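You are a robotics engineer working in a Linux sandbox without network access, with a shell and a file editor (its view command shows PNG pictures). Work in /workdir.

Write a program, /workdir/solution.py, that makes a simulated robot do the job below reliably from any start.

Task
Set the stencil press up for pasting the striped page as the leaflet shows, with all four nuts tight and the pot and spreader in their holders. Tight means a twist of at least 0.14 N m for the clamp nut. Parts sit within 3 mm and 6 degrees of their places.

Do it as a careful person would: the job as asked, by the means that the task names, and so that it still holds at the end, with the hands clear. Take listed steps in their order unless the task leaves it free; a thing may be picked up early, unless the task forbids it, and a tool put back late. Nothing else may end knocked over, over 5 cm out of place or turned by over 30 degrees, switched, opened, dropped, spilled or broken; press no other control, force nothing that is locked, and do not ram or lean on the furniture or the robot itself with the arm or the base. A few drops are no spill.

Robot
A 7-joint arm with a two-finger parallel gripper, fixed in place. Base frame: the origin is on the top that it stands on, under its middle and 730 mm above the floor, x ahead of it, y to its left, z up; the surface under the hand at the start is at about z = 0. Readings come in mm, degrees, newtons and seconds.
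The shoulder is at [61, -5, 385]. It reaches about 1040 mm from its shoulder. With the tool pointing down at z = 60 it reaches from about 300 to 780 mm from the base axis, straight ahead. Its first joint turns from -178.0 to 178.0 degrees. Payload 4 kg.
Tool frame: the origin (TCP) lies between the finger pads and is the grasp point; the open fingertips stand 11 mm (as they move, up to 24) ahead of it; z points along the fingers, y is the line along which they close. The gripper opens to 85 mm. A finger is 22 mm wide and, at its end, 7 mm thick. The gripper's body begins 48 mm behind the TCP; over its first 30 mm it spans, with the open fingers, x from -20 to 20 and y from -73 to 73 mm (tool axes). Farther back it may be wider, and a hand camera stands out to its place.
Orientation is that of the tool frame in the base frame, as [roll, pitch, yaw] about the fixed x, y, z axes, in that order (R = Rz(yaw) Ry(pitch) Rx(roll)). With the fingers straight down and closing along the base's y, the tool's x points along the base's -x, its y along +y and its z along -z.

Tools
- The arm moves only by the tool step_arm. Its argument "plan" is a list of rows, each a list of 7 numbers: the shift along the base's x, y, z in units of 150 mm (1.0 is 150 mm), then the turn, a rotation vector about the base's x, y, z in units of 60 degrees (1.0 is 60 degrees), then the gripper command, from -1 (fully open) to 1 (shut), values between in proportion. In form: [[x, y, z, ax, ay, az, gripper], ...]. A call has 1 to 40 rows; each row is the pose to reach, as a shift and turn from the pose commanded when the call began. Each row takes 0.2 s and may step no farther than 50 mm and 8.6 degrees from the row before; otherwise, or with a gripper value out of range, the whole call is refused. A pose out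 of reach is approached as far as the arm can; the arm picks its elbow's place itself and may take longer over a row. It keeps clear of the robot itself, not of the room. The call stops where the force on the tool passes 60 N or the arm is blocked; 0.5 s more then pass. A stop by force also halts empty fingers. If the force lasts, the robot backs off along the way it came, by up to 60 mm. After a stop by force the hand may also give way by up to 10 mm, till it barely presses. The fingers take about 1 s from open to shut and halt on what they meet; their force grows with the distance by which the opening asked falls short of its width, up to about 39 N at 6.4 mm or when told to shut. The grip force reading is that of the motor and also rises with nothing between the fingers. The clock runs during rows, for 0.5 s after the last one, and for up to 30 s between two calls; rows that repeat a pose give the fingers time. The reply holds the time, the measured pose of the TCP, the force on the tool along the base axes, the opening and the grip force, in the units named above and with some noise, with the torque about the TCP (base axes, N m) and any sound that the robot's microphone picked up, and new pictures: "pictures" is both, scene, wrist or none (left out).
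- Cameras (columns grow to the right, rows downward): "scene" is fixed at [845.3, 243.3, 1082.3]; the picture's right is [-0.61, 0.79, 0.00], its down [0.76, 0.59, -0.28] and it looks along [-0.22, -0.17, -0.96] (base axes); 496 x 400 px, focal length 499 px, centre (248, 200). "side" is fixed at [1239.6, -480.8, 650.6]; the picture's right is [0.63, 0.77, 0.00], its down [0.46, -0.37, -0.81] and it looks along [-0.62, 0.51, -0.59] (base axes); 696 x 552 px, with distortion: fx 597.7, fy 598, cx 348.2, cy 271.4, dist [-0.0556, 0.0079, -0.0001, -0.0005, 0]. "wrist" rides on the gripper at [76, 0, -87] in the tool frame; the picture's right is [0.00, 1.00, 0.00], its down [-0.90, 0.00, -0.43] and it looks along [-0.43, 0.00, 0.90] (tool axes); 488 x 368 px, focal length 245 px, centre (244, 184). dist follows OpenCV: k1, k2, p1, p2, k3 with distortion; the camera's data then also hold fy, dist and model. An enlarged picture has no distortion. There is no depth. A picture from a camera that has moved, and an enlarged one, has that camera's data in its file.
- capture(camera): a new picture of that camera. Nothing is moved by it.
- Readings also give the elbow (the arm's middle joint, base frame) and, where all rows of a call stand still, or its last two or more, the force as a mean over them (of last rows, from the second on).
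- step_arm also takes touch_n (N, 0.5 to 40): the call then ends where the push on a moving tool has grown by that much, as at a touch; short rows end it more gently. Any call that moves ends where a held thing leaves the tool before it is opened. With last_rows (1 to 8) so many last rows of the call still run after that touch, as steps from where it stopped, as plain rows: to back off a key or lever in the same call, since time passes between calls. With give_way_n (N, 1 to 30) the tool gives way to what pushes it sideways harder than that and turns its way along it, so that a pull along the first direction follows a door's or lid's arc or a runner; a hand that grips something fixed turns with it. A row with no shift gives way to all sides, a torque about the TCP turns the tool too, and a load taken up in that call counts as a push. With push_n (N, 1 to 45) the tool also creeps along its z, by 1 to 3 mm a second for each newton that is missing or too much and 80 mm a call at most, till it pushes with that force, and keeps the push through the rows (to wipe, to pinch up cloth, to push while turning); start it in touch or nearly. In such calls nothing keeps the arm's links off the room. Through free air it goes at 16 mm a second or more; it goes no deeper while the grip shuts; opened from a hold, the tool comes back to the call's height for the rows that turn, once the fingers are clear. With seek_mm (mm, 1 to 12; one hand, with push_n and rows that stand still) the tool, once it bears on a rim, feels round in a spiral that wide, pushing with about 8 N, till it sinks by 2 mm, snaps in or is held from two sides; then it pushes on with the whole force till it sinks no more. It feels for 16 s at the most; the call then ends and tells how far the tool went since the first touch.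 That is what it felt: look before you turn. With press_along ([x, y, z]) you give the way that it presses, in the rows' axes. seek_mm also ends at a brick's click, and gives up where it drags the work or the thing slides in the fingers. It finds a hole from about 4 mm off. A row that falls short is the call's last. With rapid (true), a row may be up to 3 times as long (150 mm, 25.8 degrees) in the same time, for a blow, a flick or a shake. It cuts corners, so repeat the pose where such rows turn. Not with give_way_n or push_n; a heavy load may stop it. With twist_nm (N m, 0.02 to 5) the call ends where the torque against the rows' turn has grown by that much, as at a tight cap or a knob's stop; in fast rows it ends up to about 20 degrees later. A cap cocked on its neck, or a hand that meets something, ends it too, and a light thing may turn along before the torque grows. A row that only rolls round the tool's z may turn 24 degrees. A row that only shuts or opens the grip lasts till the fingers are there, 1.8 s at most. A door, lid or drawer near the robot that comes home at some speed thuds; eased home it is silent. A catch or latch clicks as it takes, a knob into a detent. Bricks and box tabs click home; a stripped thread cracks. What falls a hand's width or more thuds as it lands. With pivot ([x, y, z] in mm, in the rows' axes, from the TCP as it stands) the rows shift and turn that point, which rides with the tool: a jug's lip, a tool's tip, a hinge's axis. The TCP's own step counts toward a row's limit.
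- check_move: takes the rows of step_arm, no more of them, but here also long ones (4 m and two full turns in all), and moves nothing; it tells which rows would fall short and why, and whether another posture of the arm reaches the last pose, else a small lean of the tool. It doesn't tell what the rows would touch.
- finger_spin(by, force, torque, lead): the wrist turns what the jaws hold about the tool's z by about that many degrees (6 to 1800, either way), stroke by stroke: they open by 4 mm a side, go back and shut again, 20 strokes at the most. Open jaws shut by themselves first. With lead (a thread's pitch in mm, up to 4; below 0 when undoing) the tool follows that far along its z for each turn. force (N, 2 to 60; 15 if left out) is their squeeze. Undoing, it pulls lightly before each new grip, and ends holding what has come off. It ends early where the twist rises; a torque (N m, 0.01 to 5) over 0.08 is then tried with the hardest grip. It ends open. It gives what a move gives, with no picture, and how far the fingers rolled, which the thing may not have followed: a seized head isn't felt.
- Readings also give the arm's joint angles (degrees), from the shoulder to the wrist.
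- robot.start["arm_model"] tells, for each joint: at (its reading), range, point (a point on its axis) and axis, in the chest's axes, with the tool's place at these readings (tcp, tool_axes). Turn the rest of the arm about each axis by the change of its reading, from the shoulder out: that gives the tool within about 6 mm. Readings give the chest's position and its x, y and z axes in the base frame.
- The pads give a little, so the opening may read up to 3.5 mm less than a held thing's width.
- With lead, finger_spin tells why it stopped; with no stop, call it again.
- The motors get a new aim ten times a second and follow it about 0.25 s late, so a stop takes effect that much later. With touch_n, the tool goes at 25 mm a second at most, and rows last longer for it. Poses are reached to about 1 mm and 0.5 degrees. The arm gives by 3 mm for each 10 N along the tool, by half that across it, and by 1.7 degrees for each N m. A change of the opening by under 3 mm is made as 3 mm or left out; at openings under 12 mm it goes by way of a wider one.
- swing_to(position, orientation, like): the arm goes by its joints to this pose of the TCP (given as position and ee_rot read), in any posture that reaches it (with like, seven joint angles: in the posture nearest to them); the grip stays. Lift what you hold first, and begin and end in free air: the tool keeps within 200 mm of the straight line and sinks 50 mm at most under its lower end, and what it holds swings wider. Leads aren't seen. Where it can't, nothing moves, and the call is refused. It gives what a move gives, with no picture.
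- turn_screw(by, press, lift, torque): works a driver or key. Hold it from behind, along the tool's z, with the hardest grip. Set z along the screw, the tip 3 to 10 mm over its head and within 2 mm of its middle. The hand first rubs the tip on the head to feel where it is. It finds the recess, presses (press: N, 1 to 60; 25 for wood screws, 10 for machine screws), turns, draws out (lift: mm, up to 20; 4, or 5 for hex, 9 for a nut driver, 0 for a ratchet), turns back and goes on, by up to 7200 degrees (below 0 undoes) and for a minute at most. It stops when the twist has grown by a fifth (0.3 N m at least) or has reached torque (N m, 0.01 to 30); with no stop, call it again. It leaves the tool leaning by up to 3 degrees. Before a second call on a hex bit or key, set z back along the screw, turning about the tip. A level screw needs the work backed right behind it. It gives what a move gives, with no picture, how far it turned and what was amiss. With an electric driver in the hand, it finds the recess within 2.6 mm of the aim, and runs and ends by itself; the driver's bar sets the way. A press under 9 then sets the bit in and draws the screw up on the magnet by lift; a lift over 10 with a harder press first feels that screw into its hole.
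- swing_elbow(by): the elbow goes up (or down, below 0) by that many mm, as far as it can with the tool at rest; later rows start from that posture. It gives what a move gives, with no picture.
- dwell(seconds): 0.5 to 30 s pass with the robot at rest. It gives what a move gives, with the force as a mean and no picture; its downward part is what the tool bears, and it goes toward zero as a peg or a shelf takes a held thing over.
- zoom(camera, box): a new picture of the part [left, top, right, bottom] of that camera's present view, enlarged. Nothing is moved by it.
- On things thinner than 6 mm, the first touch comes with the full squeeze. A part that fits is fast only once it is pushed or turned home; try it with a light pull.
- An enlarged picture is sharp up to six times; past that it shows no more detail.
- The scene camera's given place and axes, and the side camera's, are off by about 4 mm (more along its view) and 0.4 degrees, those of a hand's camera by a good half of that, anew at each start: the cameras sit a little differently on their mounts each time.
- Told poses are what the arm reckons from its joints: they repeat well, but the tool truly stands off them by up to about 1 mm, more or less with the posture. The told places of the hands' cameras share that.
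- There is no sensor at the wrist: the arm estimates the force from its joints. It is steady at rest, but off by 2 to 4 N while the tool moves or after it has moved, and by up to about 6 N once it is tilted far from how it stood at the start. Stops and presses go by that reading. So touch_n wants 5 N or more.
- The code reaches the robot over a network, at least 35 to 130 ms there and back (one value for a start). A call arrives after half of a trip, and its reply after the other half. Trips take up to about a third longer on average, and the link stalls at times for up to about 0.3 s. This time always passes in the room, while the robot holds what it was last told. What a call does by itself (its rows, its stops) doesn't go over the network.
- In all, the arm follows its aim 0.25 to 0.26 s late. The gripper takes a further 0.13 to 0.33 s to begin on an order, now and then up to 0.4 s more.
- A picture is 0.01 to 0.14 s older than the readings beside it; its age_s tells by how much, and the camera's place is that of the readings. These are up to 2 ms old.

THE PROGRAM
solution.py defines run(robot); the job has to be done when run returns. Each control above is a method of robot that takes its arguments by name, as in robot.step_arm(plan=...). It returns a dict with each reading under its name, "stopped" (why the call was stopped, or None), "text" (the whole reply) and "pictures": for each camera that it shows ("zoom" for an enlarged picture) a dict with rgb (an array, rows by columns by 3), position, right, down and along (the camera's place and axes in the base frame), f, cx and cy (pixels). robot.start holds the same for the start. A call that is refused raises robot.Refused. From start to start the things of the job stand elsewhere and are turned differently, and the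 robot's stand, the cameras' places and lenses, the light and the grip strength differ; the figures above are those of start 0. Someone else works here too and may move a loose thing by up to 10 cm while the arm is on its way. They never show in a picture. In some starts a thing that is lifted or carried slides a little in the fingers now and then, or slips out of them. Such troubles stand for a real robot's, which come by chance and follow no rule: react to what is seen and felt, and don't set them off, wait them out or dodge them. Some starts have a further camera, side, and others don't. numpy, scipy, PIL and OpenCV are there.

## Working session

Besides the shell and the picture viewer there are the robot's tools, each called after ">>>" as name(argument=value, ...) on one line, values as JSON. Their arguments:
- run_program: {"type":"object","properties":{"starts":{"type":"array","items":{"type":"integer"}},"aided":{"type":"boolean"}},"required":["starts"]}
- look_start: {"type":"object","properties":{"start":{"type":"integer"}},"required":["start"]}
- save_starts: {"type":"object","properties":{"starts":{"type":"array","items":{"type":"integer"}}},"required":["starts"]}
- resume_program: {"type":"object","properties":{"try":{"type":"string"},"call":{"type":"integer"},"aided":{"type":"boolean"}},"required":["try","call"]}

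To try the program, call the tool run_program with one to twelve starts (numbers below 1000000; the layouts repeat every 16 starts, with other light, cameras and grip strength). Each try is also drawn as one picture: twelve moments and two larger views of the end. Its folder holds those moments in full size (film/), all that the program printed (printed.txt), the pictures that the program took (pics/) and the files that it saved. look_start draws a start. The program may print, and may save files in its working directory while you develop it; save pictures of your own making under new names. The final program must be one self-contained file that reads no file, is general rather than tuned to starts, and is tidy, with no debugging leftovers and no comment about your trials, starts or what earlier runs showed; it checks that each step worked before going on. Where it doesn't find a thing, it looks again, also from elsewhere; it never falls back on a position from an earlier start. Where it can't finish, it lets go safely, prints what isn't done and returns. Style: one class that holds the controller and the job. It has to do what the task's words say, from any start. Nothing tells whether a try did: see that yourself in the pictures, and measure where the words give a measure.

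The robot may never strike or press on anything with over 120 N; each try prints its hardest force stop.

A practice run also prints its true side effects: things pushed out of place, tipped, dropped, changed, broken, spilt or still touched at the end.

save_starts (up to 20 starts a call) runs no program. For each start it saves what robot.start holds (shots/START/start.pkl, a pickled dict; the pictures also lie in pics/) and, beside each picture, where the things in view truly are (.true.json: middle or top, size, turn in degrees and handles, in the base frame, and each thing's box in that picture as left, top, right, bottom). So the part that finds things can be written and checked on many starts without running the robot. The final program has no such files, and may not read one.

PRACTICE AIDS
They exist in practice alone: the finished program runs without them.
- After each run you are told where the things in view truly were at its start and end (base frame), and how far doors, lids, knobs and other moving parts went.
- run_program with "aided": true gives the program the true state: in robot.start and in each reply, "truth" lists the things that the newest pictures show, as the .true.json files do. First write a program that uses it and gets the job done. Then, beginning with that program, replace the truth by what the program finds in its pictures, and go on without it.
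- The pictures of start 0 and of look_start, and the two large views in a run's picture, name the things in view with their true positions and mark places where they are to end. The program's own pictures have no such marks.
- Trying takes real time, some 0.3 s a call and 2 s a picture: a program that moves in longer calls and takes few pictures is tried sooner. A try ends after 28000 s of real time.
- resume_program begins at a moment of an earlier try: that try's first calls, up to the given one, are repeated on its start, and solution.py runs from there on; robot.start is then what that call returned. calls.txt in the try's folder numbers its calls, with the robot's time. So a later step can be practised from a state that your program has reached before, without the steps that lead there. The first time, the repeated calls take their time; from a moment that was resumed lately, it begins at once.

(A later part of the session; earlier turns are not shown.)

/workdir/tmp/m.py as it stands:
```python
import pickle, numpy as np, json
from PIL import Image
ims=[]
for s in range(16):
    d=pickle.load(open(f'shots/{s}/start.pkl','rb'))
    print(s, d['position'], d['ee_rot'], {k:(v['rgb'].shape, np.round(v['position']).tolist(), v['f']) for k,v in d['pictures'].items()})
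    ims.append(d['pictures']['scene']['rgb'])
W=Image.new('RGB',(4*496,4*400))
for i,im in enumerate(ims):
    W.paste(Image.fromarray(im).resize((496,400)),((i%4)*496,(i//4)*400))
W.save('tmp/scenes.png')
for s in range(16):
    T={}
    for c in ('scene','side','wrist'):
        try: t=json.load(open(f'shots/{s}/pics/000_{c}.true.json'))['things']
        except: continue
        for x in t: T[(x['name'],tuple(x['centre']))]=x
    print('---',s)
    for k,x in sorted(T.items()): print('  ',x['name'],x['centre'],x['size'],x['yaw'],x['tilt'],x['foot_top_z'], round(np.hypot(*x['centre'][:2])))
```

```bash
cd /workdir; tail -n +80 tmp/m.txt
```

```text
   clamp bar [601.0, -268.0, 14.0] [20.0, 120.0, 12.0] -135.0 0 [8.0, 20.0] 658
   clamp bar [640.0, -230.0, 14.0] [20.0, 120.0, 12.0] -135.0 0 [8.0, 20.0] 680
   clamp nut [499.0, -165.0, 14.0] [22.0, 22.0, 12.0] 127.0 0 [8.0, 20.0] 526
   clamp nut [672.0, -319.0, 14.0] [22.0, 22.0, 12.0] 127.0 0 [8.0, 20.0] 744
   clamp nut [760.0, -261.0, 14.0] [22.0, 22.0, 12.0] -150.0 0 [8.0, 20.0] 804
   clamp nut [779.0, -319.0, 14.0] [22.0, 22.0, 12.0] 76.0 0 [8.0, 20.0] 842
   framed leaf stencil [272.0, 117.0, 16.0] [176.0, 124.0, 15.0] 135.0 0 [8.0, 23.0] 296
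   mounted striped page [735.0, -135.0, 15.0] [114.0, 178.0, 15.0] 135.0 0 [8.0, 23.0] 747
   pink paste spreader [358.0, 178.0, 21.0] [20.0, 12.0, 104.0] -135.0 90 [13.0, 28.0] 400
   pink project board [527.0, -10.0, 10.0] [800.0, 320.0, 19.0] 135.0 0 [0.0, 19.0] 527
   press leaflet [344.0, -272.0, 133.0] [420.0, 193.0, 265.0] 133.0 0 [0.0, 265.0] 439
   red register pin [481.0, -198.0, 11.0] [14.0, 14.0, 21.0] 167.0 0 [0.0, 21.0] 520
   red register pin [609.0, -327.0, 11.0] [14.0, 14.0, 21.0] 12.0 0 [0.0, 21.0] 691
   sealed paste pot [442.0, 327.0, 27.0] [52.0, 52.0, 44.0] 72.0 12 [-2.0, 55.0] 550
   stencil press [541.0, 4.0, 28.0] [266.0, 204.0, 39.0] 135.0 0 [8.0, 47.0] 541
--- 5
   clamp bar [81.0, -247.0, 14.0] [20.0, 120.0, 12.0] 21.0 0 [8.0, 20.0] 260
   clamp bar [192.0, -175.0, 14.0] [20.0, 120.0, 12.0] -169.0 0 [8.0, 20.0] 260
   clamp nut [205.0, -382.0, 14.0] [22.0, 22.0, 12.0] 37.0 0 [8.0, 20.0] 434
   clamp nut [255.0, -373.0, 14.0] [22.0, 22.0, 12.0] 82.0 0 [8.0, 20.0] 452
   clamp nut [273.0, -469.0, 8.0] [22.0, 22.0, 12.0] 143.0 21 [-2.0, 18.0] 543
   clamp nut [398.0, -366.0, 6.0] [22.0, 22.0, 12.0] -133.0 0 [0.0, 12.0] 541
   framed leaf stencil [576.0, 187.0, 16.0] [176.0, 124.0, 15.0] 45.0 0 [8.0, 23.0] 606
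   mounted striped page [325.0, -275.0, 15.0] [114.0, 178.0, 15.0] 45.0 0 [8.0, 23.0] 426
   pink paste spreader [637.0, 101.0, 21.0] [20.0, 12.0, 104.0] 135.0 90 [13.0, 28.0] 645
   pink project board [449.0, -67.0, 10.0] [800.0, 320.0, 19.0] 45.0 0 [0.0, 19.0] 454
   red register pin [208.0, -92.0, 19.0] [14.0, 14.0, 21.0] -153.0 0 [8.0, 29.0] 227
   red register pin [644.0, 23.0, 19.0] [14.0, 14.0, 21.0] 87.0 0 [8.0, 29.0] 644
   sealed paste pot [766.0, 0.0, 27.0] [52.0, 52.0, 44.0] 144.0 13 [-1.0, 55.0] 766
   stencil press [463.0, -81.0, 28.0] [266.0, 204.0, 39.0] 45.0 0 [8.0, 47.0] 470
--- 6
   clamp bar [569.0, -230.0, 14.0] [20.0, 120.0, 12.0] -135.0 0 [8.0, 20.0] 614
   clamp bar [724.0, -246.0, 14.0] [20.0, 120.0, 12.0] -27.0 0 [8.0, 20.0] 765
   clamp nut [589.0, -312.0, 14.0] [22.0, 22.0, 12.0] 123.0 0 [8.0, 20.0] 667
   clamp nut [603.0, -358.0, 14.0] [22.0, 22.0, 12.0] 94.0 0 [8.0, 20.0] 701
   clamp nut [702.0, -351.0, 6.0] [22.0, 22.0, 12.0] 169.0 0 [0.0, 12.0] 785
   clamp nut [860.0, -179.0, 8.0] [22.0, 22.0, 12.0] 15.0 20 [-2.0, 18.0] 878
   framed leaf stencil [201.0, 117.0, 16.0] [176.0, 124.0, 15.0] 135.0 0 [8.0, 23.0] 233
   mounted striped page [664.0, -135.0, 15.0] [114.0, 178.0, 15.0] 135.0 0 [8.0, 23.0] 678
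   pink paste spreader [288.0, 178.0, 21.0] [20.0, 12.0, 104.0] -135.0 90 [13.0, 28.0] 339
   pink project board [456.0, -10.0, 10.0] [800.0, 320.0, 19.0] 135.0 0 [0.0, 19.0] 456
   red register pin [356.0, -189.0, 11.0] [14.0, 14.0, 21.0] -113.0 180 [0.0, 21.0] 403
   red register pin [465.0, -215.0, 19.0] [14.0, 14.0, 21.0] -143.0 0 [8.0, 29.0] 512
   sealed paste pot [366.0, 276.0, 30.0] [52.0, 52.0, 44.0] 164.0 0 [8.0, 52.0] 458
   stencil press [470.0, 4.0, 28.0] [266.0, 204.0, 39.0] 135.0 0 [8.0, 47.0] 470
--- 7
   clamp bar [191.0, -141.0, 14.0] [20.0, 120.0, 12.0] 135.0 0 [8.0, 20.0] 237
   clamp bar [255.0, -433.0, 14.0] [20.0, 120.0, 12.0] -124.0 0 [8.0, 20.0] 503
   clamp nut [93.0, -247.0, 14.0] [22.0, 22.0, 12.0] 14.0 0 [8.0, 20.0] 264
   clamp nut [141.0, -284.0, 14.0] [22.0, 22.0, 12.0] 162.0 0 [8.0, 20.0] 317
   clamp nut [168.0, -237.0, 14.0] [22.0, 22.0, 12.0] 136.0 0 [8.0, 20.0] 291
   clamp nut [281.0, -57.0, 14.0] [22.0, 22.0, 12.0] -141.0 0 [8.0, 20.0] 287
   framed leaf stencil [576.0, 187.0, 16.0] [176.0, 124.0, 15.0] 45.0 0 [8.0, 23.0] 606
   mounted striped page [325.0, -275.0, 15.0] [114.0, 178.0, 15.0] 45.0 0 [8.0, 23.0] 426
   pink paste spreader [637.0, 101.0, 21.0] [20.0, 12.0, 104.0] 135.0 90 [13.0, 28.0] 645
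   red register pin [395.0, 115.0, 11.0] [14.0, 14.0, 21.0] -68.0 0 [0.0, 21.0] 411
   red register pin [419.0, 87.0, 19.0] [14.0, 14.0, 21.0] 77.0 0 [8.0, 29.0] 428
   sealed paste pot [712.0, 45.0, 30.0] [52.0, 52.0, 44.0] 149.0 0 [8.0, 52.0] 713
   shut green tin [-58.0, -260.0, 11.0] [50.0, 50.0, 21.0] 50.0 0 [0.0, 21.0] 266
   shut orange tin [-71.0, -342.0, 11.0] [50.0, 50.0, 21.0] 25.0 0 [0.0, 21.0] 349
   shut purple tin [14.0, -339.0, 11.0] [50.0, 50.0, 21.0] 57.0 0 [0.0, 21.0] 339
--- 8
   clamp bar [564.0, -291.0, 13.0] [20.0, 120.0, 12.0] 129.0 6 [0.0, 25.0] 635
   clamp bar [683.0, -246.0, 14.0] [20.0, 120.0, 12.0] -39.0 0 [8.0, 20.0] 726
   clamp nut [513.0, -254.0, 6.0] [22.0, 22.0, 12.0] 61.0 180 [0.0, 12.0] 572
   clamp nut [634.0, -362.0, 6.0] [22.0, 22.0, 12.0] 152.0 0 [0.0, 12.0] 730
   clamp nut [752.0, -299.0, 6.0] [22.0, 22.0, 12.0] -47.0 0 [0.0, 12.0] 809
   clamp nut [848.0, -109.0, 14.0] [22.0, 22.0, 12.0] 151.0 0 [8.0, 20.0] 855
   framed leaf stencil [237.0, 152.0, 16.0] [176.0, 124.0, 15.0] 135.0 0 [8.0, 23.0] 282
   mounted striped page [699.0, -99.0, 15.0] [114.0, 178.0, 15.0] 135.0 0 [8.0, 23.0] 706
   pink paste spreader [323.0, 213.0, 21.0] [20.0, 12.0, 104.0] -135.0 90 [13.0, 28.0] 387
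   pink project board [491.0, 25.0, 10.0] [800.0, 320.0, 19.0] 135.0 0 [0.0, 19.0] 492
   press leaflet [271.0, -218.0, 133.0] [420.0, 193.0, 265.0] 132.0 0 [0.0, 265.0] 348
   red register pin [315.0, -9.0, 19.0] [14.0, 14.0, 21.0] 121.0 0 [8.0, 29.0] 315
   red register pin [527.0, -182.0, 19.0] [14.0, 14.0, 21.0] 0.0 0 [8.0, 29.0] 558
   sealed paste pot [433.0, 292.0, 30.0] [52.0, 52.0, 44.0] 90.0 0 [8.0, 52.0] 522
   shut purple tin [764.0, -410.0, 11.0] [50.0, 50.0, 21.0] 147.0 0 [0.0, 21.0] 867
   stencil press [506.0, 39.0, 28.0] [266.0, 204.0, 39.0] 135.0 0 [8.0, 47.0] 508
--- 9
   clamp bar [176.0, -206.0, 14.0] [20.0, 120.0, 12.0] -54.0 0 [8.0, 20.0] 271
   clamp bar [211.0, -63.0, 11.0] [20.0, 120.0, 12.0] -34.0 15 [0.0, 22.0] 220
   clamp nut [238.0, -293.0, 8.0] [22.0, 22.0, 12.0] -112.0 21 [-3.0, 19.0] 377
   clamp nut [285.0, -231.0, 14.0] [22.0, 22.0, 12.0] -137.0 0 [8.0, 20.0] 367
   clamp nut [297.0, -322.0, 14.0] [22.0, 22.0, 12.0] -154.0 0 [8.0, 20.0] 438
   clamp nut [339.0, -281.0, 14.0] [22.0, 22.0, 12.0] -176.0 0 [8.0, 20.0] 440
   framed leaf stencil [647.0, 258.0, 16.0] [176.0, 124.0, 15.0] 45.0 0 [8.0, 23.0] 697
   mounted striped page [395.0, -204.0, 15.0] [114.0, 178.0, 15.0] 45.0 0 [8.0, 23.0] 445
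   pink paste spreader [708.0, 172.0, 21.0] [20.0, 12.0, 104.0] 135.0 90 [13.0, 28.0] 729
   red register pin [323.0, 32.0, 19.0] [14.0, 14.0, 21.0] 121.0 0 [8.0, 29.0] 325
   red register pin [699.0, 80.0, 19.0] [14.0, 14.0, 21.0] 123.0 0 [8.0, 29.0] 704
   sealed paste pot [753.0, 33.0, 30.0] [52.0, 52.0, 44.0] 125.0 0 [8.0, 52.0] 754
   stencil press [534.0, -11.0, 28.0] [266.0, 204.0, 39.0] 45.0 0 [8.0, 47.0] 534
--- 10
   clamp bar [299.0, 97.0, 13.0] [20.0, 120.0, 12.0] -96.0 7 [0.0, 27.0] 314
   clamp bar [353.0, -22.0, 14.0] [20.0, 120.0, 12.0] -93.0 0 [8.0, 20.0] 354
   clamp nut [425.0, 29.0, 14.0] [22.0, 22.0, 12.0] 10.0 0 [8.0, 20.0] 426
   clamp nut [486.0, -39.0, 9.0] [22.0, 22.0, 12.0] 150.0 40 [-5.0, 23.0] 488
   clamp nut [561.0, -44.0, 6.0] [22.0, 22.0, 12.0] -145.0 0 [0.0, 12.0] 563
   clamp nut [615.0, 33.0, 14.0] [22.0, 22.0, 12.0] -33.0 0 [8.0, 20.0] 616
   framed leaf stencil [375.0, 640.0, 16.0] [176.0, 124.0, 15.0] 90.0 0 [8.0, 23.0] 742
   mounted striped page [524.0, 135.0, 15.0] [114.0, 178.0, 15.0] 90.0 0 [8.0, 23.0] 541
   pink paste spreader [479.0, 622.0, 21.0] [20.0, 12.0, 104.0] 180.0 90 [13.0, 28.0] 785
   pink project board [465.0, 370.0, 10.0] [800.0, 320.0, 19.0] 90.0 0 [0.0, 19.0] 594
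   red register pin [354.0, 525.0, 19.0] [14.0, 14.0, 21.0] -176.0 0 [8.0, 29.0] 633
   sealed paste pot [574.0, 709.0, 30.0] [52.0, 52.0, 44.0] 58.0 0 [8.0, 52.0] 912
   shut green tin [243.0, -125.0, 11.0] [50.0, 50.0, 21.0] 95.0 0 [0.0, 21.0] 273
   shut purple tin [350.0, -130.0, 11.0] [50.0, 50.0, 21.0] 102.0 0 [0.0, 21.0] 373
   stencil press [485.0, 370.0, 28.0] [266.0, 204.0, 39.0] 90.0 0 [8.0, 47.0] 610
--- 11
   clamp bar [228.0, 57.0, 14.0] [20.0, 120.0, 12.0] 163.0 0 [8.0, 20.0] 235
   clamp bar [290.0, 135.0, 14.0] [20.0, 120.0, 12.0] 180.0 0 [8.0, 20.0] 320
   clamp nut [212.0, 211.0, 14.0] [22.0, 22.0, 12.0] 114.0 0 [8.0, 20.0] 299
   clamp nut [288.0, -44.0, 10.0] [22.0, 22.0, 12.0] -1.0 90 [-4.0, 25.0] 291
   clamp nut [436.0, -7.0, 14.0] [22.0, 22.0, 12.0] -120.0 0 [8.0, 20.0] 436
   clamp nut [540.0, 96.0, 6.0] [22.0, 22.0, 12.0] 2.0 0 [0.0, 12.0] 548
   framed leaf stencil [275.0, 640.0, 16.0] [176.0, 124.0, 15.0] 90.0 0 [8.0, 23.0] 697
   mounted striped page [424.0, 135.0, 15.0] [114.0, 178.0, 15.0] 90.0 0 [8.0, 23.0] 445
   pink paste spreader [379.0, 622.0, 21.0] [20.0, 12.0, 104.0] 180.0 90 [13.0, 28.0] 728
   red register pin [253.0, 441.0, 19.0] [14.0, 14.0, 21.0] 137.0 0 [8.0, 29.0] 508
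   red register pin [359.0, 529.0, 19.0] [14.0, 14.0, 21.0] -133.0 0 [8.0, 29.0] 639
   sealed paste pot [515.0, 661.0, 30.0] [52.0, 52.0, 44.0] -165.0 0 [8.0, 52.0] 838
   shut orange tin [192.0, -192.0, 11.0] [50.0, 50.0, 21.0] 70.0 0 [0.0, 21.0] 272
   shut purple tin [250.0, -130.0, 11.0] [50.0, 50.0, 21.0] 102.0 0 [0.0, 21.0] 282
--- 12
   clamp bar [225.0, -64.0, 14.0] [20.0, 120.0, 12.0] 66.0 8 [0.0, 28.0] 234
   clamp bar [301.0, -110.0, 14.0] [20.0, 120.0, 12.0] 135.0 0 [8.0, 20.0] 320
   clamp nut [159.0, -116.0, 6.0] [22.0, 22.0, 12.0] 23.0 0 [0.0, 12.0] 197
   clamp nut [201.0, -265.0, 6.0] [22.0, 22.0, 12.0] -4.0 0 [0.0, 12.0] 333
   clamp nut [220.0, -176.0, 14.0] [22.0, 22.0, 12.0] 12.0 0 [8.0, 20.0] 282
   clamp nut [357.0, -367.0, 14.0] [22.0, 22.0, 12.0] -3.0 0 [8.0, 20.0] 512
   framed leaf stencil [647.0, 258.0, 16.0] [176.0, 124.0, 15.0] 45.0 0 [8.0, 23.0] 697
   mounted striped page [395.0, -204.0, 15.0] [114.0, 178.0, 15.0] 45.0 0 [8.0, 23.0] 445
   pink paste spreader [708.0, 172.0, 21.0] [20.0, 12.0, 104.0] 135.0 90 [13.0, 28.0] 729
   press leaflet [364.0, 258.0, 133.0] [420.0, 193.0, 265.0] 45.0 0 [0.0, 265.0] 446
   red register pin [356.0, 74.0, 11.0] [14.0, 14.0, 21.0] -131.0 0 [0.0, 21.0] 364
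   red register pin [578.0, 166.0, 19.0] [14.0, 14.0, 21.0] 91.0 0 [8.0, 29.0] 601
   sealed paste pot [780.0, 18.0, 27.0] [52.0, 52.0, 44.0] -61.0 14 [-2.0, 56.0] 780
--- 13
   clamp bar [605.0, -194.0, 14.0] [20.0, 120.0, 12.0] -135.0 0 [8.0, 20.0] 635
   clamp bar [625.0, -348.0, 11.0] [20.0, 120.0, 12.0] -143.0 18 [0.0, 23.0] 715
   clamp nut [473.0, -182.0, 14.0] [22.0, 22.0, 12.0] -58.0 0 [8.0, 20.0] 507
   clamp nut [595.0, -237.0, 14.0] [22.0, 22.0, 12.0] 137.0 0 [8.0, 20.0] 640
   clamp nut [643.0, -283.0, 14.0] [22.0, 22.0, 12.0] 21.0 0 [8.0, 20.0] 703
   clamp nut [685.0, -328.0, 14.0] [22.0, 22.0, 12.0] 136.0 0 [8.0, 20.0] 759
   framed leaf stencil [237.0, 152.0, 16.0] [176.0, 124.0, 15.0] 135.0 0 [8.0, 23.0] 282
   mounted striped page [699.0, -99.0, 15.0] [114.0, 178.0, 15.0] 135.0 0 [8.0, 23.0] 706
   pink paste spreader [323.0, 213.0, 21.0] [20.0, 12.0, 104.0] -135.0 90 [13.0, 28.0] 387
   pink project board [491.0, 25.0, 10.0] [800.0, 320.0, 19.0] 135.0 0 [0.0, 19.0] 492
   red register pin [345.0, -62.0, 11.0] [14.0, 14.0, 21.0] 22.0 0 [0.0, 21.0] 351
   red register pin [503.0, -148.0, 19.0] [14.0, 14.0, 21.0] 92.0 0 [8.0, 29.0] 524
   red ribbon reel [56.0, 297.0, 9.0] [56.0, 56.0, 18.0] 135.0 0 [0.0, 18.0] 302
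   sealed paste pot [363.0, 286.0, 30.0] [52.0, 52.0, 44.0] -109.0 0 [8.0, 52.0] 462
   stencil press [506.0, 39.0, 28.0] [266.0, 204.0, 39.0] 135.0 0 [8.0, 47.0] 508
--- 14
   clamp bar [640.0, -230.0, 14.0] [20.0, 120.0, 12.0] -135.0 0 [8.0, 20.0] 680
   clamp bar [695.0, -363.0, 14.0] [20.0, 120.0, 12.0] -146.0 0 [8.0, 20.0] 784
   clamp nut [561.0, -230.0, 14.0] [22.0, 22.0, 12.0] 23.0 0 [8.0, 20.0] 606
   clamp nut [743.0, -255.0, 14.0] [22.0, 22.0, 12.0] 101.0 0 [8.0, 20.0] 786
   clamp nut [777.0, -323.0, 14.0] [22.0, 22.0, 12.0] -108.0 0 [8.0, 20.0] 841
   clamp nut [796.0, -196.0, 14.0] [22.0, 22.0, 12.0] 138.0 0 [8.0, 20.0] 820
   framed leaf stencil [272.0, 117.0, 16.0] [176.0, 124.0, 15.0] 135.0 0 [8.0, 23.0] 296
   mounted striped page [735.0, -135.0, 15.0] [114.0, 178.0, 15.0] 135.0 0 [8.0, 23.0] 747
   pink paste spreader [358.0, 178.0, 21.0] [20.0, 12.0, 104.0] -135.0 90 [13.0, 28.0] 400
   pink project board [527.0, -10.0, 10.0] [800.0, 320.0, 19.0] 135.0 0 [0.0, 19.0] 527
   press leaflet [343.0, -243.0, 133.0] [420.0, 193.0, 265.0] 132.0 0 [0.0, 265.0] 420
   red register pin [346.0, 28.0, 19.0] [14.0, 14.0, 21.0] 39.0 0 [8.0, 29.0] 347
   red register pin [621.0, -268.0, 19.0] [14.0, 14.0, 21.0] -166.0 0 [8.0, 29.0] 676
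   sealed paste pot [503.0, 231.0, 30.0] [52.0, 52.0, 44.0] 48.0 0 [8.0, 52.0] 554
   stencil press [541.0, 4.0, 28.0] [266.0, 204.0, 39.0] 135.0 0 [8.0, 47.0] 541
--- 15
   clamp bar [569.0, -181.0, 14.0] [20.0, 120.0, 12.0] -150.0 0 [8.0, 20.0] 597
   clamp bar [605.0, -124.0, 14.0] [20.0, 120.0, 12.0] -135.0 0 [8.0, 20.0] 618
   clamp nut [641.0, -235.0, 14.0] [22.0, 22.0, 12.0] 103.0 0 [8.0, 20.0] 683
   clamp nut [692.0, -290.0, 6.0] [22.0, 22.0, 12.0] -151.0 0 [0.0, 12.0] 750
   clamp nut [785.0, -106.0, 14.0] [22.0, 22.0, 12.0] -109.0 0 [8.0, 20.0] 792
   clamp nut [814.0, -145.0, 14.0] [22.0, 22.0, 12.0] 40.0 0 [8.0, 20.0] 827
   framed leaf stencil [237.0, 223.0, 16.0] [176.0, 124.0, 15.0] 135.0 0 [8.0, 23.0] 325
   mounted striped page [699.0, -29.0, 15.0] [114.0, 178.0, 15.0] 135.0 0 [8.0, 23.0] 700
   pink paste spreader [323.0, 284.0, 21.0] [20.0, 12.0, 104.0] -135.0 90 [13.0, 28.0] 430
   press leaflet [322.0, -163.0, 133.0] [420.0, 193.0, 265.0] 136.0 0 [0.0, 265.0] 361
   red register pin [313.0, 94.0, 19.0] [14.0, 14.0, 21.0] -127.0 0 [8.0, 29.0] 327
   red register pin [479.0, -103.0, 19.0] [14.0, 14.0, 21.0] -93.0 0 [8.0, 29.0] 490
   sealed paste pot [345.0, 351.0, 30.0] [52.0, 52.0, 44.0] -85.0 0 [8.0, 52.0] 492
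   shut green tin [685.0, -411.0, 11.0] [50.0, 50.0, 21.0] 140.0 0 [0.0, 21.0] 799
```

View /workdir/tmp/scenes.png

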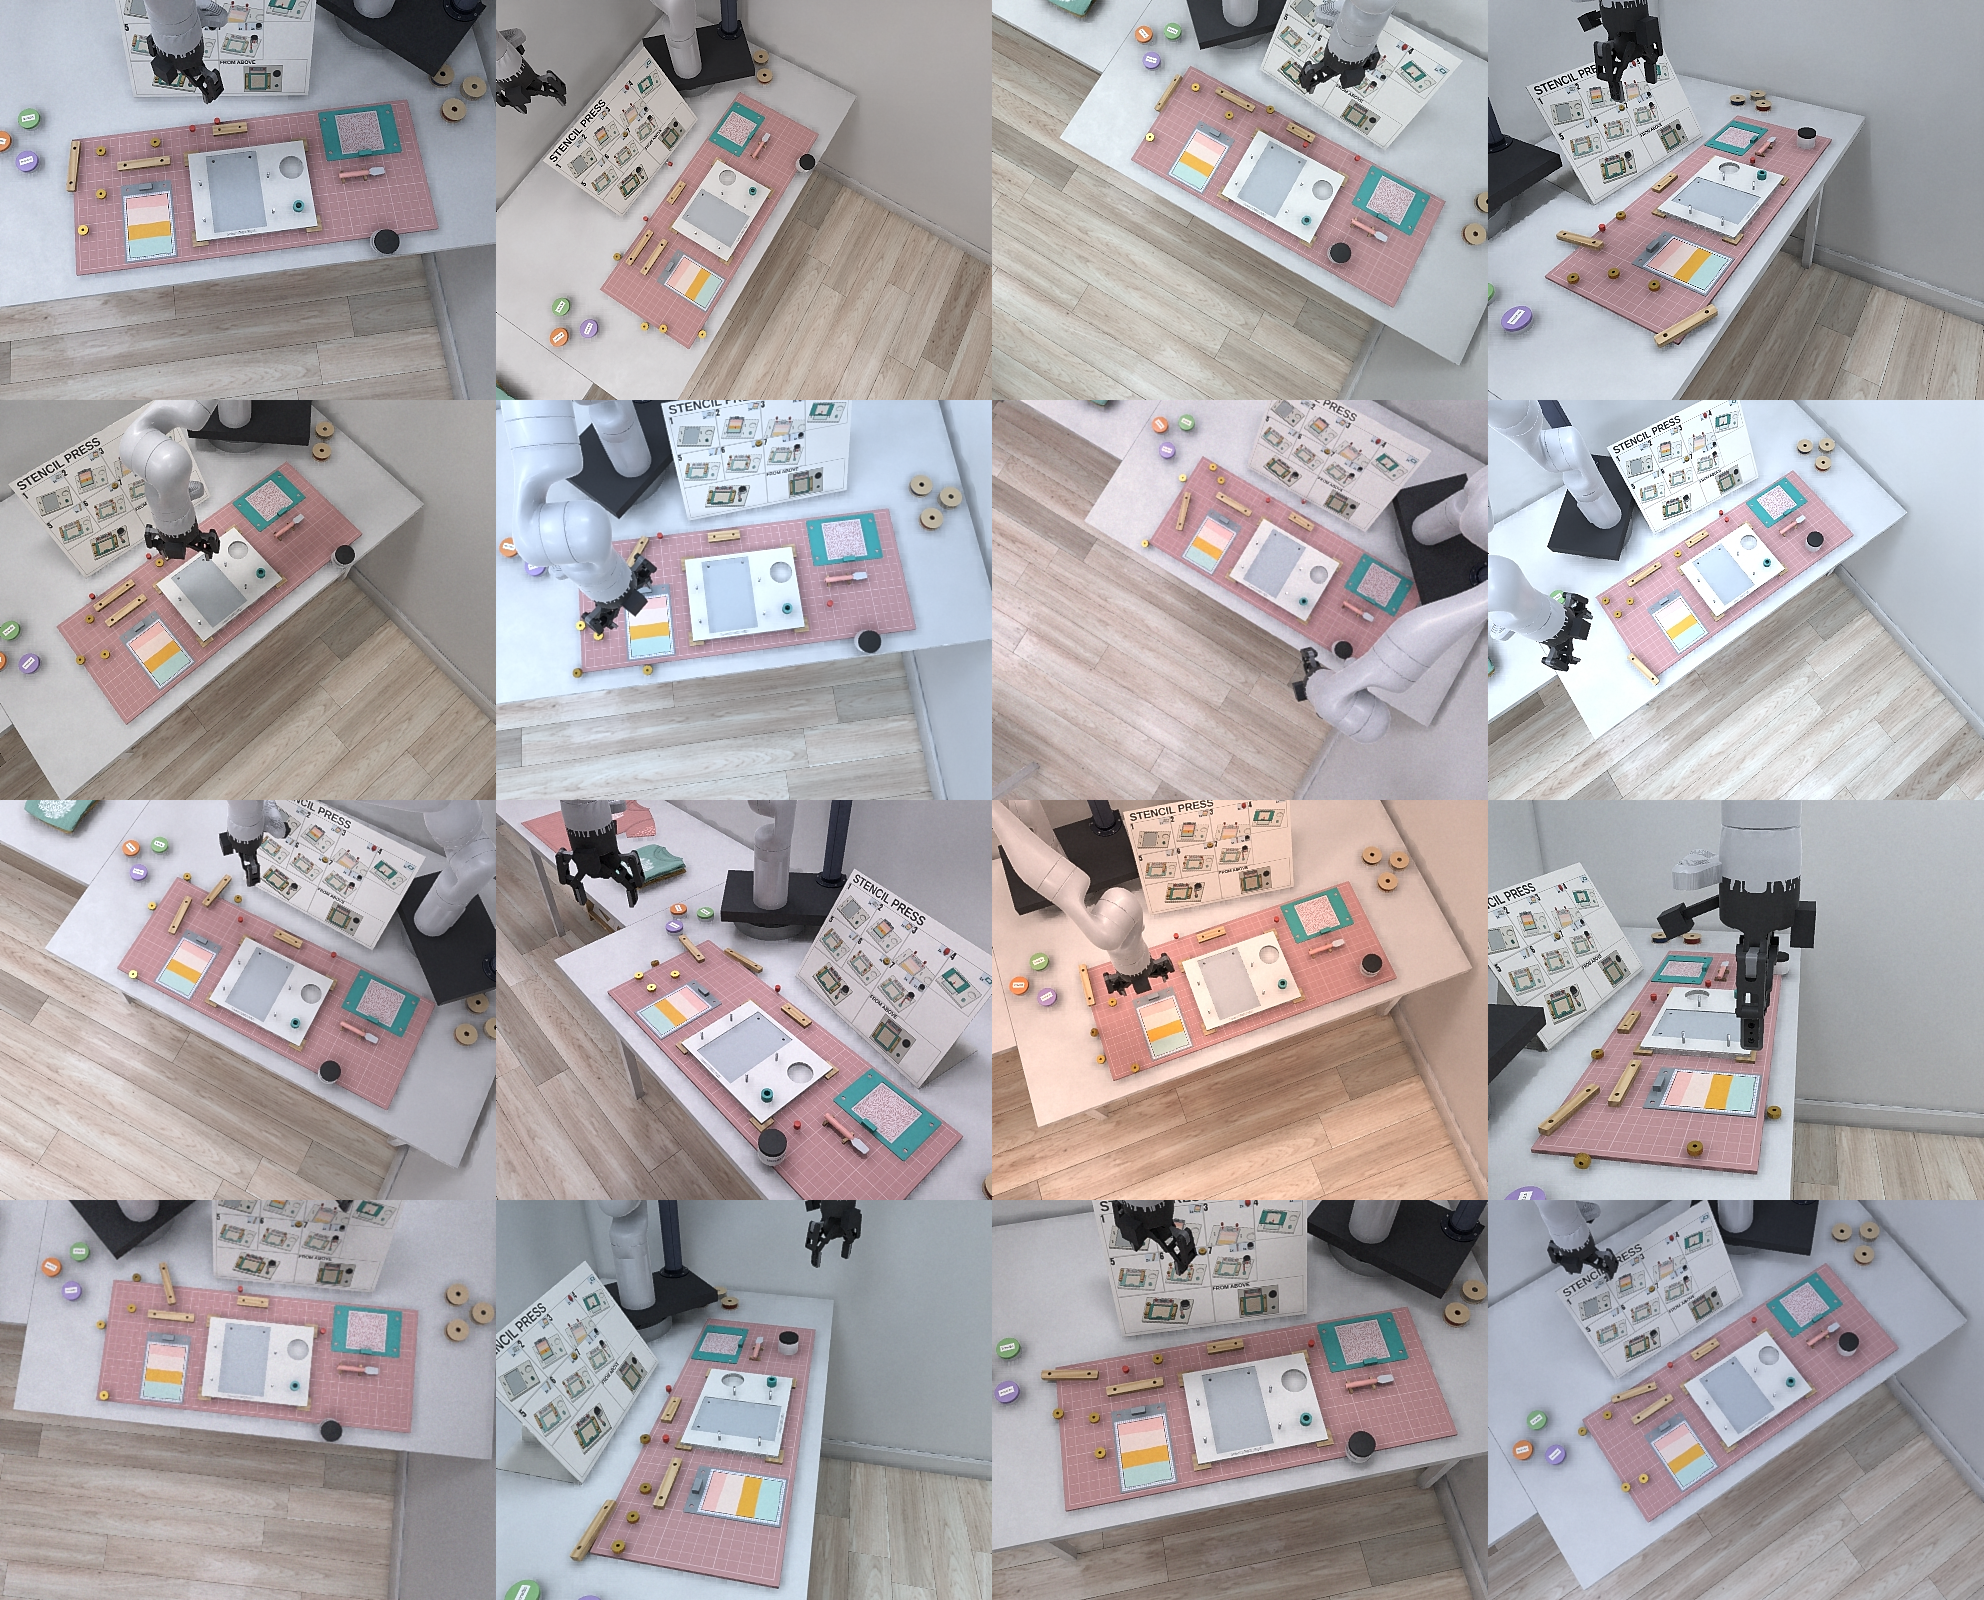

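```bash
cd /workdir; cat > solution.py <<'EOF'
import numpy as np, pickle, os, sys
from PIL import Image
def run(robot):
    print(os.getcwd(), sys.path, os.path.exists('/workdir/tmp/m.py'))
    ims=[]
    for box in [[178,5,262,72],[250,0,334,67],[280,0,364,67],[180,45,264,112],[250,45,334,112],[280,45,364,112]]:
        r = robot.zoom(camera='scene', box=box)
        ims.append(r['pictures']['zoom']['rgb'])
    Image.fromarray(np.vstack([np.hstack(ims[:3]),np.hstack(ims[3:])])).save('leaf.png')
EOF
```

```text
(no output)
```

>>> run_program(starts=[5])

```text
start 5: the program ran to its end; ended at 0 s after 6 calls; force stops 0; side effects: none; picture: runs/003_start5/film.png
truly, at the start (base frame, mm): mounted striped page middle [325.0, -275.0, 15.0], turned 45.0 degrees; framed leaf stencil middle [576.0, 187.0, 16.0], turned 45.0 degrees; red register pin middle [208.0, -92.0, 19.0], turned -153.0 degrees; clamp bar middle [81.0, -247.0, 14.0], turned 21.0 degrees; red register pin middle [644.0, 23.0, 19.0], turned 87.0 degrees; clamp bar middle [192.0, -175.0, 14.0], turned -169.0 degrees; sealed paste pot middle [766.0, 0.0, 27.0], turned 144.0 degrees; pink paste spreader middle [637.0, 101.0, 21.0], turned 135.0 degrees; clamp nut middle [398.0, -366.0, 6.0], turned -133.0 degrees; clamp nut middle [255.0, -373.0, 14.0], turned 82.0 degrees; clamp nut middle [205.0, -382.0, 14.0], turned 37.0 degrees; clamp nut middle [273.0, -469.0, 8.0], turned 143.0 degrees; stencil press middle [463.0, -81.0, 28.0], turned 45.0 degrees; pink project board middle [449.0, -67.0, 10.0], turned 45.0 degrees
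truly, at the end (base frame, mm): mounted striped page middle [325.0, -275.0, 15.0], turned 45.0 degrees; framed leaf stencil middle [576.0, 187.0, 16.0], turned 45.0 degrees; red register pin middle [208.0, -92.0, 19.0], turned -153.0 degrees; clamp bar middle [81.0, -247.0, 14.0], turned 21.0 degrees; red register pin middle [644.0, 23.0, 19.0], turned 87.0 degrees; clamp bar middle [192.0, -175.0, 14.0], turned -169.0 degrees; sealed paste pot middle [766.0, 0.0, 27.0], turned 144.0 degrees; pink paste spreader middle [637.0, 101.0, 21.0], turned 135.0 degrees; clamp nut middle [398.0, -366.0, 6.0], turned -133.0 degrees; clamp nut middle [255.0, -373.0, 14.0], turned 82.0 degrees; clamp nut middle [205.0, -382.0, 14.0], turned 37.0 degrees; clamp nut middle [273.0, -469.0, 8.0], turned 143.0 degrees; stencil press middle [463.0, -81.0, 28.0], turned 45.0 degrees; pink project board middle [449.0, -67.0, 10.0], turned 45.0 degrees
```

View /workdir/runs/003_start5/leaf.png

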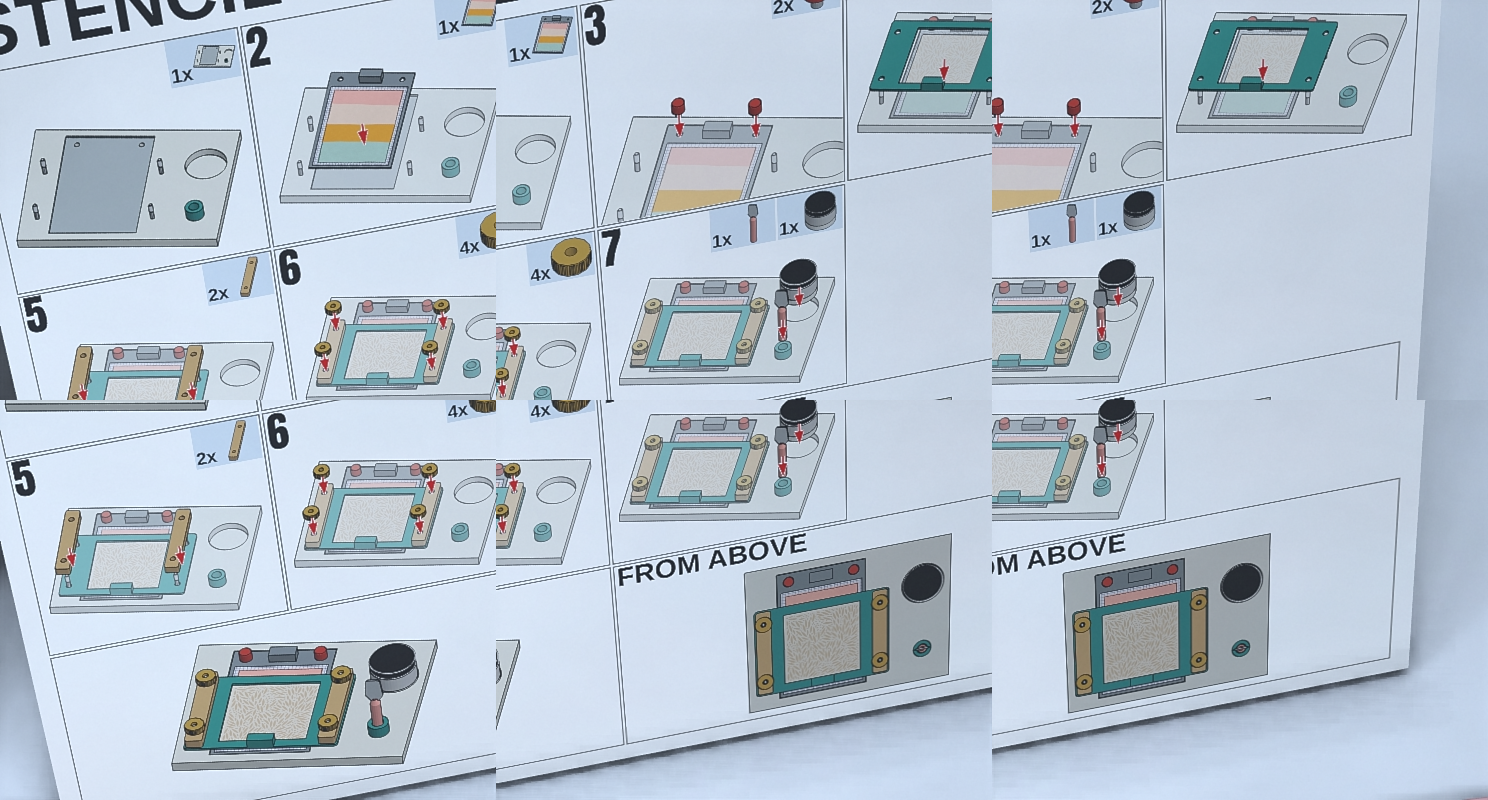

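```bash
cd /workdir; cat > solution.py <<'EOF'
import numpy as np, pickle, os, sys
from PIL import Image
def run(robot):
    ims=[]
    T=robot.start['truth']
    p=robot.start['pictures']['side']
    def zoom(c,cam='side',h=58):
        p=robot.start['pictures'][cam]
        d=np.array(c)-p['position']
        u=p['cx']+p['f']*d@p['right']/(d@p['along']); v=p['cy']+p['f']*d@p['down']/(d@p['along'])
        r=robot.zoom(camera=cam, box=[int(u-h),int(v-h*.79),int(u+h),int(v+h*.79)])
        return r['pictures']['zoom']['rgb']
    for c in ([500,-125,19],[394,213,21],[496,340,27],[740,-140,15],[308,152,16],[750,-260,14]):
        ims.append(zoom(c))
    Image.fromarray(np.vstack([np.hstack(ims[:3]),np.hstack(ims[3:])])).save('parts.png')
EOF
```

```text
(no output)
```

>>> run_program(starts=[0], aided=true)

```text
start 0: the program ran to its end; ended at 1 s after 6 calls; force stops 0; side effects: none; picture: runs/004_start0/film.png
truly, at the start (base frame, mm): mounted striped page middle [770.0, -99.0, 15.0], turned 135.0 degrees; framed leaf stencil middle [308.0, 152.0, 16.0], turned 135.0 degrees; red register pin middle [493.0, -125.0, 19.0], turned -107.0 degrees; clamp bar middle [675.0, -194.0, 14.0], turned -135.0 degrees; red register pin middle [542.0, -159.0, 19.0], turned -9.0 degrees; clamp bar middle [778.0, -318.0, 14.0], turned 127.0 degrees; sealed paste pot middle [496.0, 340.0, 27.0], turned 77.0 degrees; pink paste spreader middle [394.0, 213.0, 21.0], turned -135.0 degrees; clamp nut middle [713.0, -292.0, 14.0], turned 14.0 degrees; clamp nut middle [620.0, -207.0, 14.0], turned 15.0 degrees; clamp nut middle [789.0, -222.0, 14.0], turned 173.0 degrees; clamp nut middle [875.0, -197.0, 14.0], turned 92.0 degrees; press leaflet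 middle [355.0, -225.0, 133.0], turned 128.0 degrees; stencil press middle [576.0, 39.0, 28.0], turned 135.0 degrees; pink project board middle [562.0, 25.0, 10.0], turned 135.0 degrees
truly, at the end (base frame, mm): mounted striped page middle [770.0, -99.0, 15.0], turned 135.0 degrees; framed leaf stencil middle [308.0, 152.0, 16.0], turned 135.0 degrees; red register pin middle [493.0, -125.0, 19.0], turned -107.0 degrees; clamp bar middle [675.0, -194.0, 14.0], turned -135.0 degrees; red register pin middle [542.0, -159.0, 19.0], turned -9.0 degrees; clamp bar middle [778.0, -318.0, 14.0], turned 127.0 degrees; sealed paste pot middle [496.0, 340.0, 27.0], turned 77.0 degrees; pink paste spreader middle [394.0, 213.0, 21.0], turned -135.0 degrees; clamp nut middle [713.0, -292.0, 14.0], turned 14.0 degrees; clamp nut middle [620.0, -207.0, 14.0], turned 15.0 degrees; clamp nut middle [789.0, -222.0, 14.0], turned 173.0 degrees; clamp nut middle [875.0, -197.0, 14.0], turned 92.0 degrees; press leaflet middle [355.0, -225.0, 133.0], turned 128.0 degrees; stencil press middle [576.0, 39.0, 28.0], turned 135.0 degrees; pink project board middle [562.0, 25.0, 10.0], turned 135.0 degrees
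```

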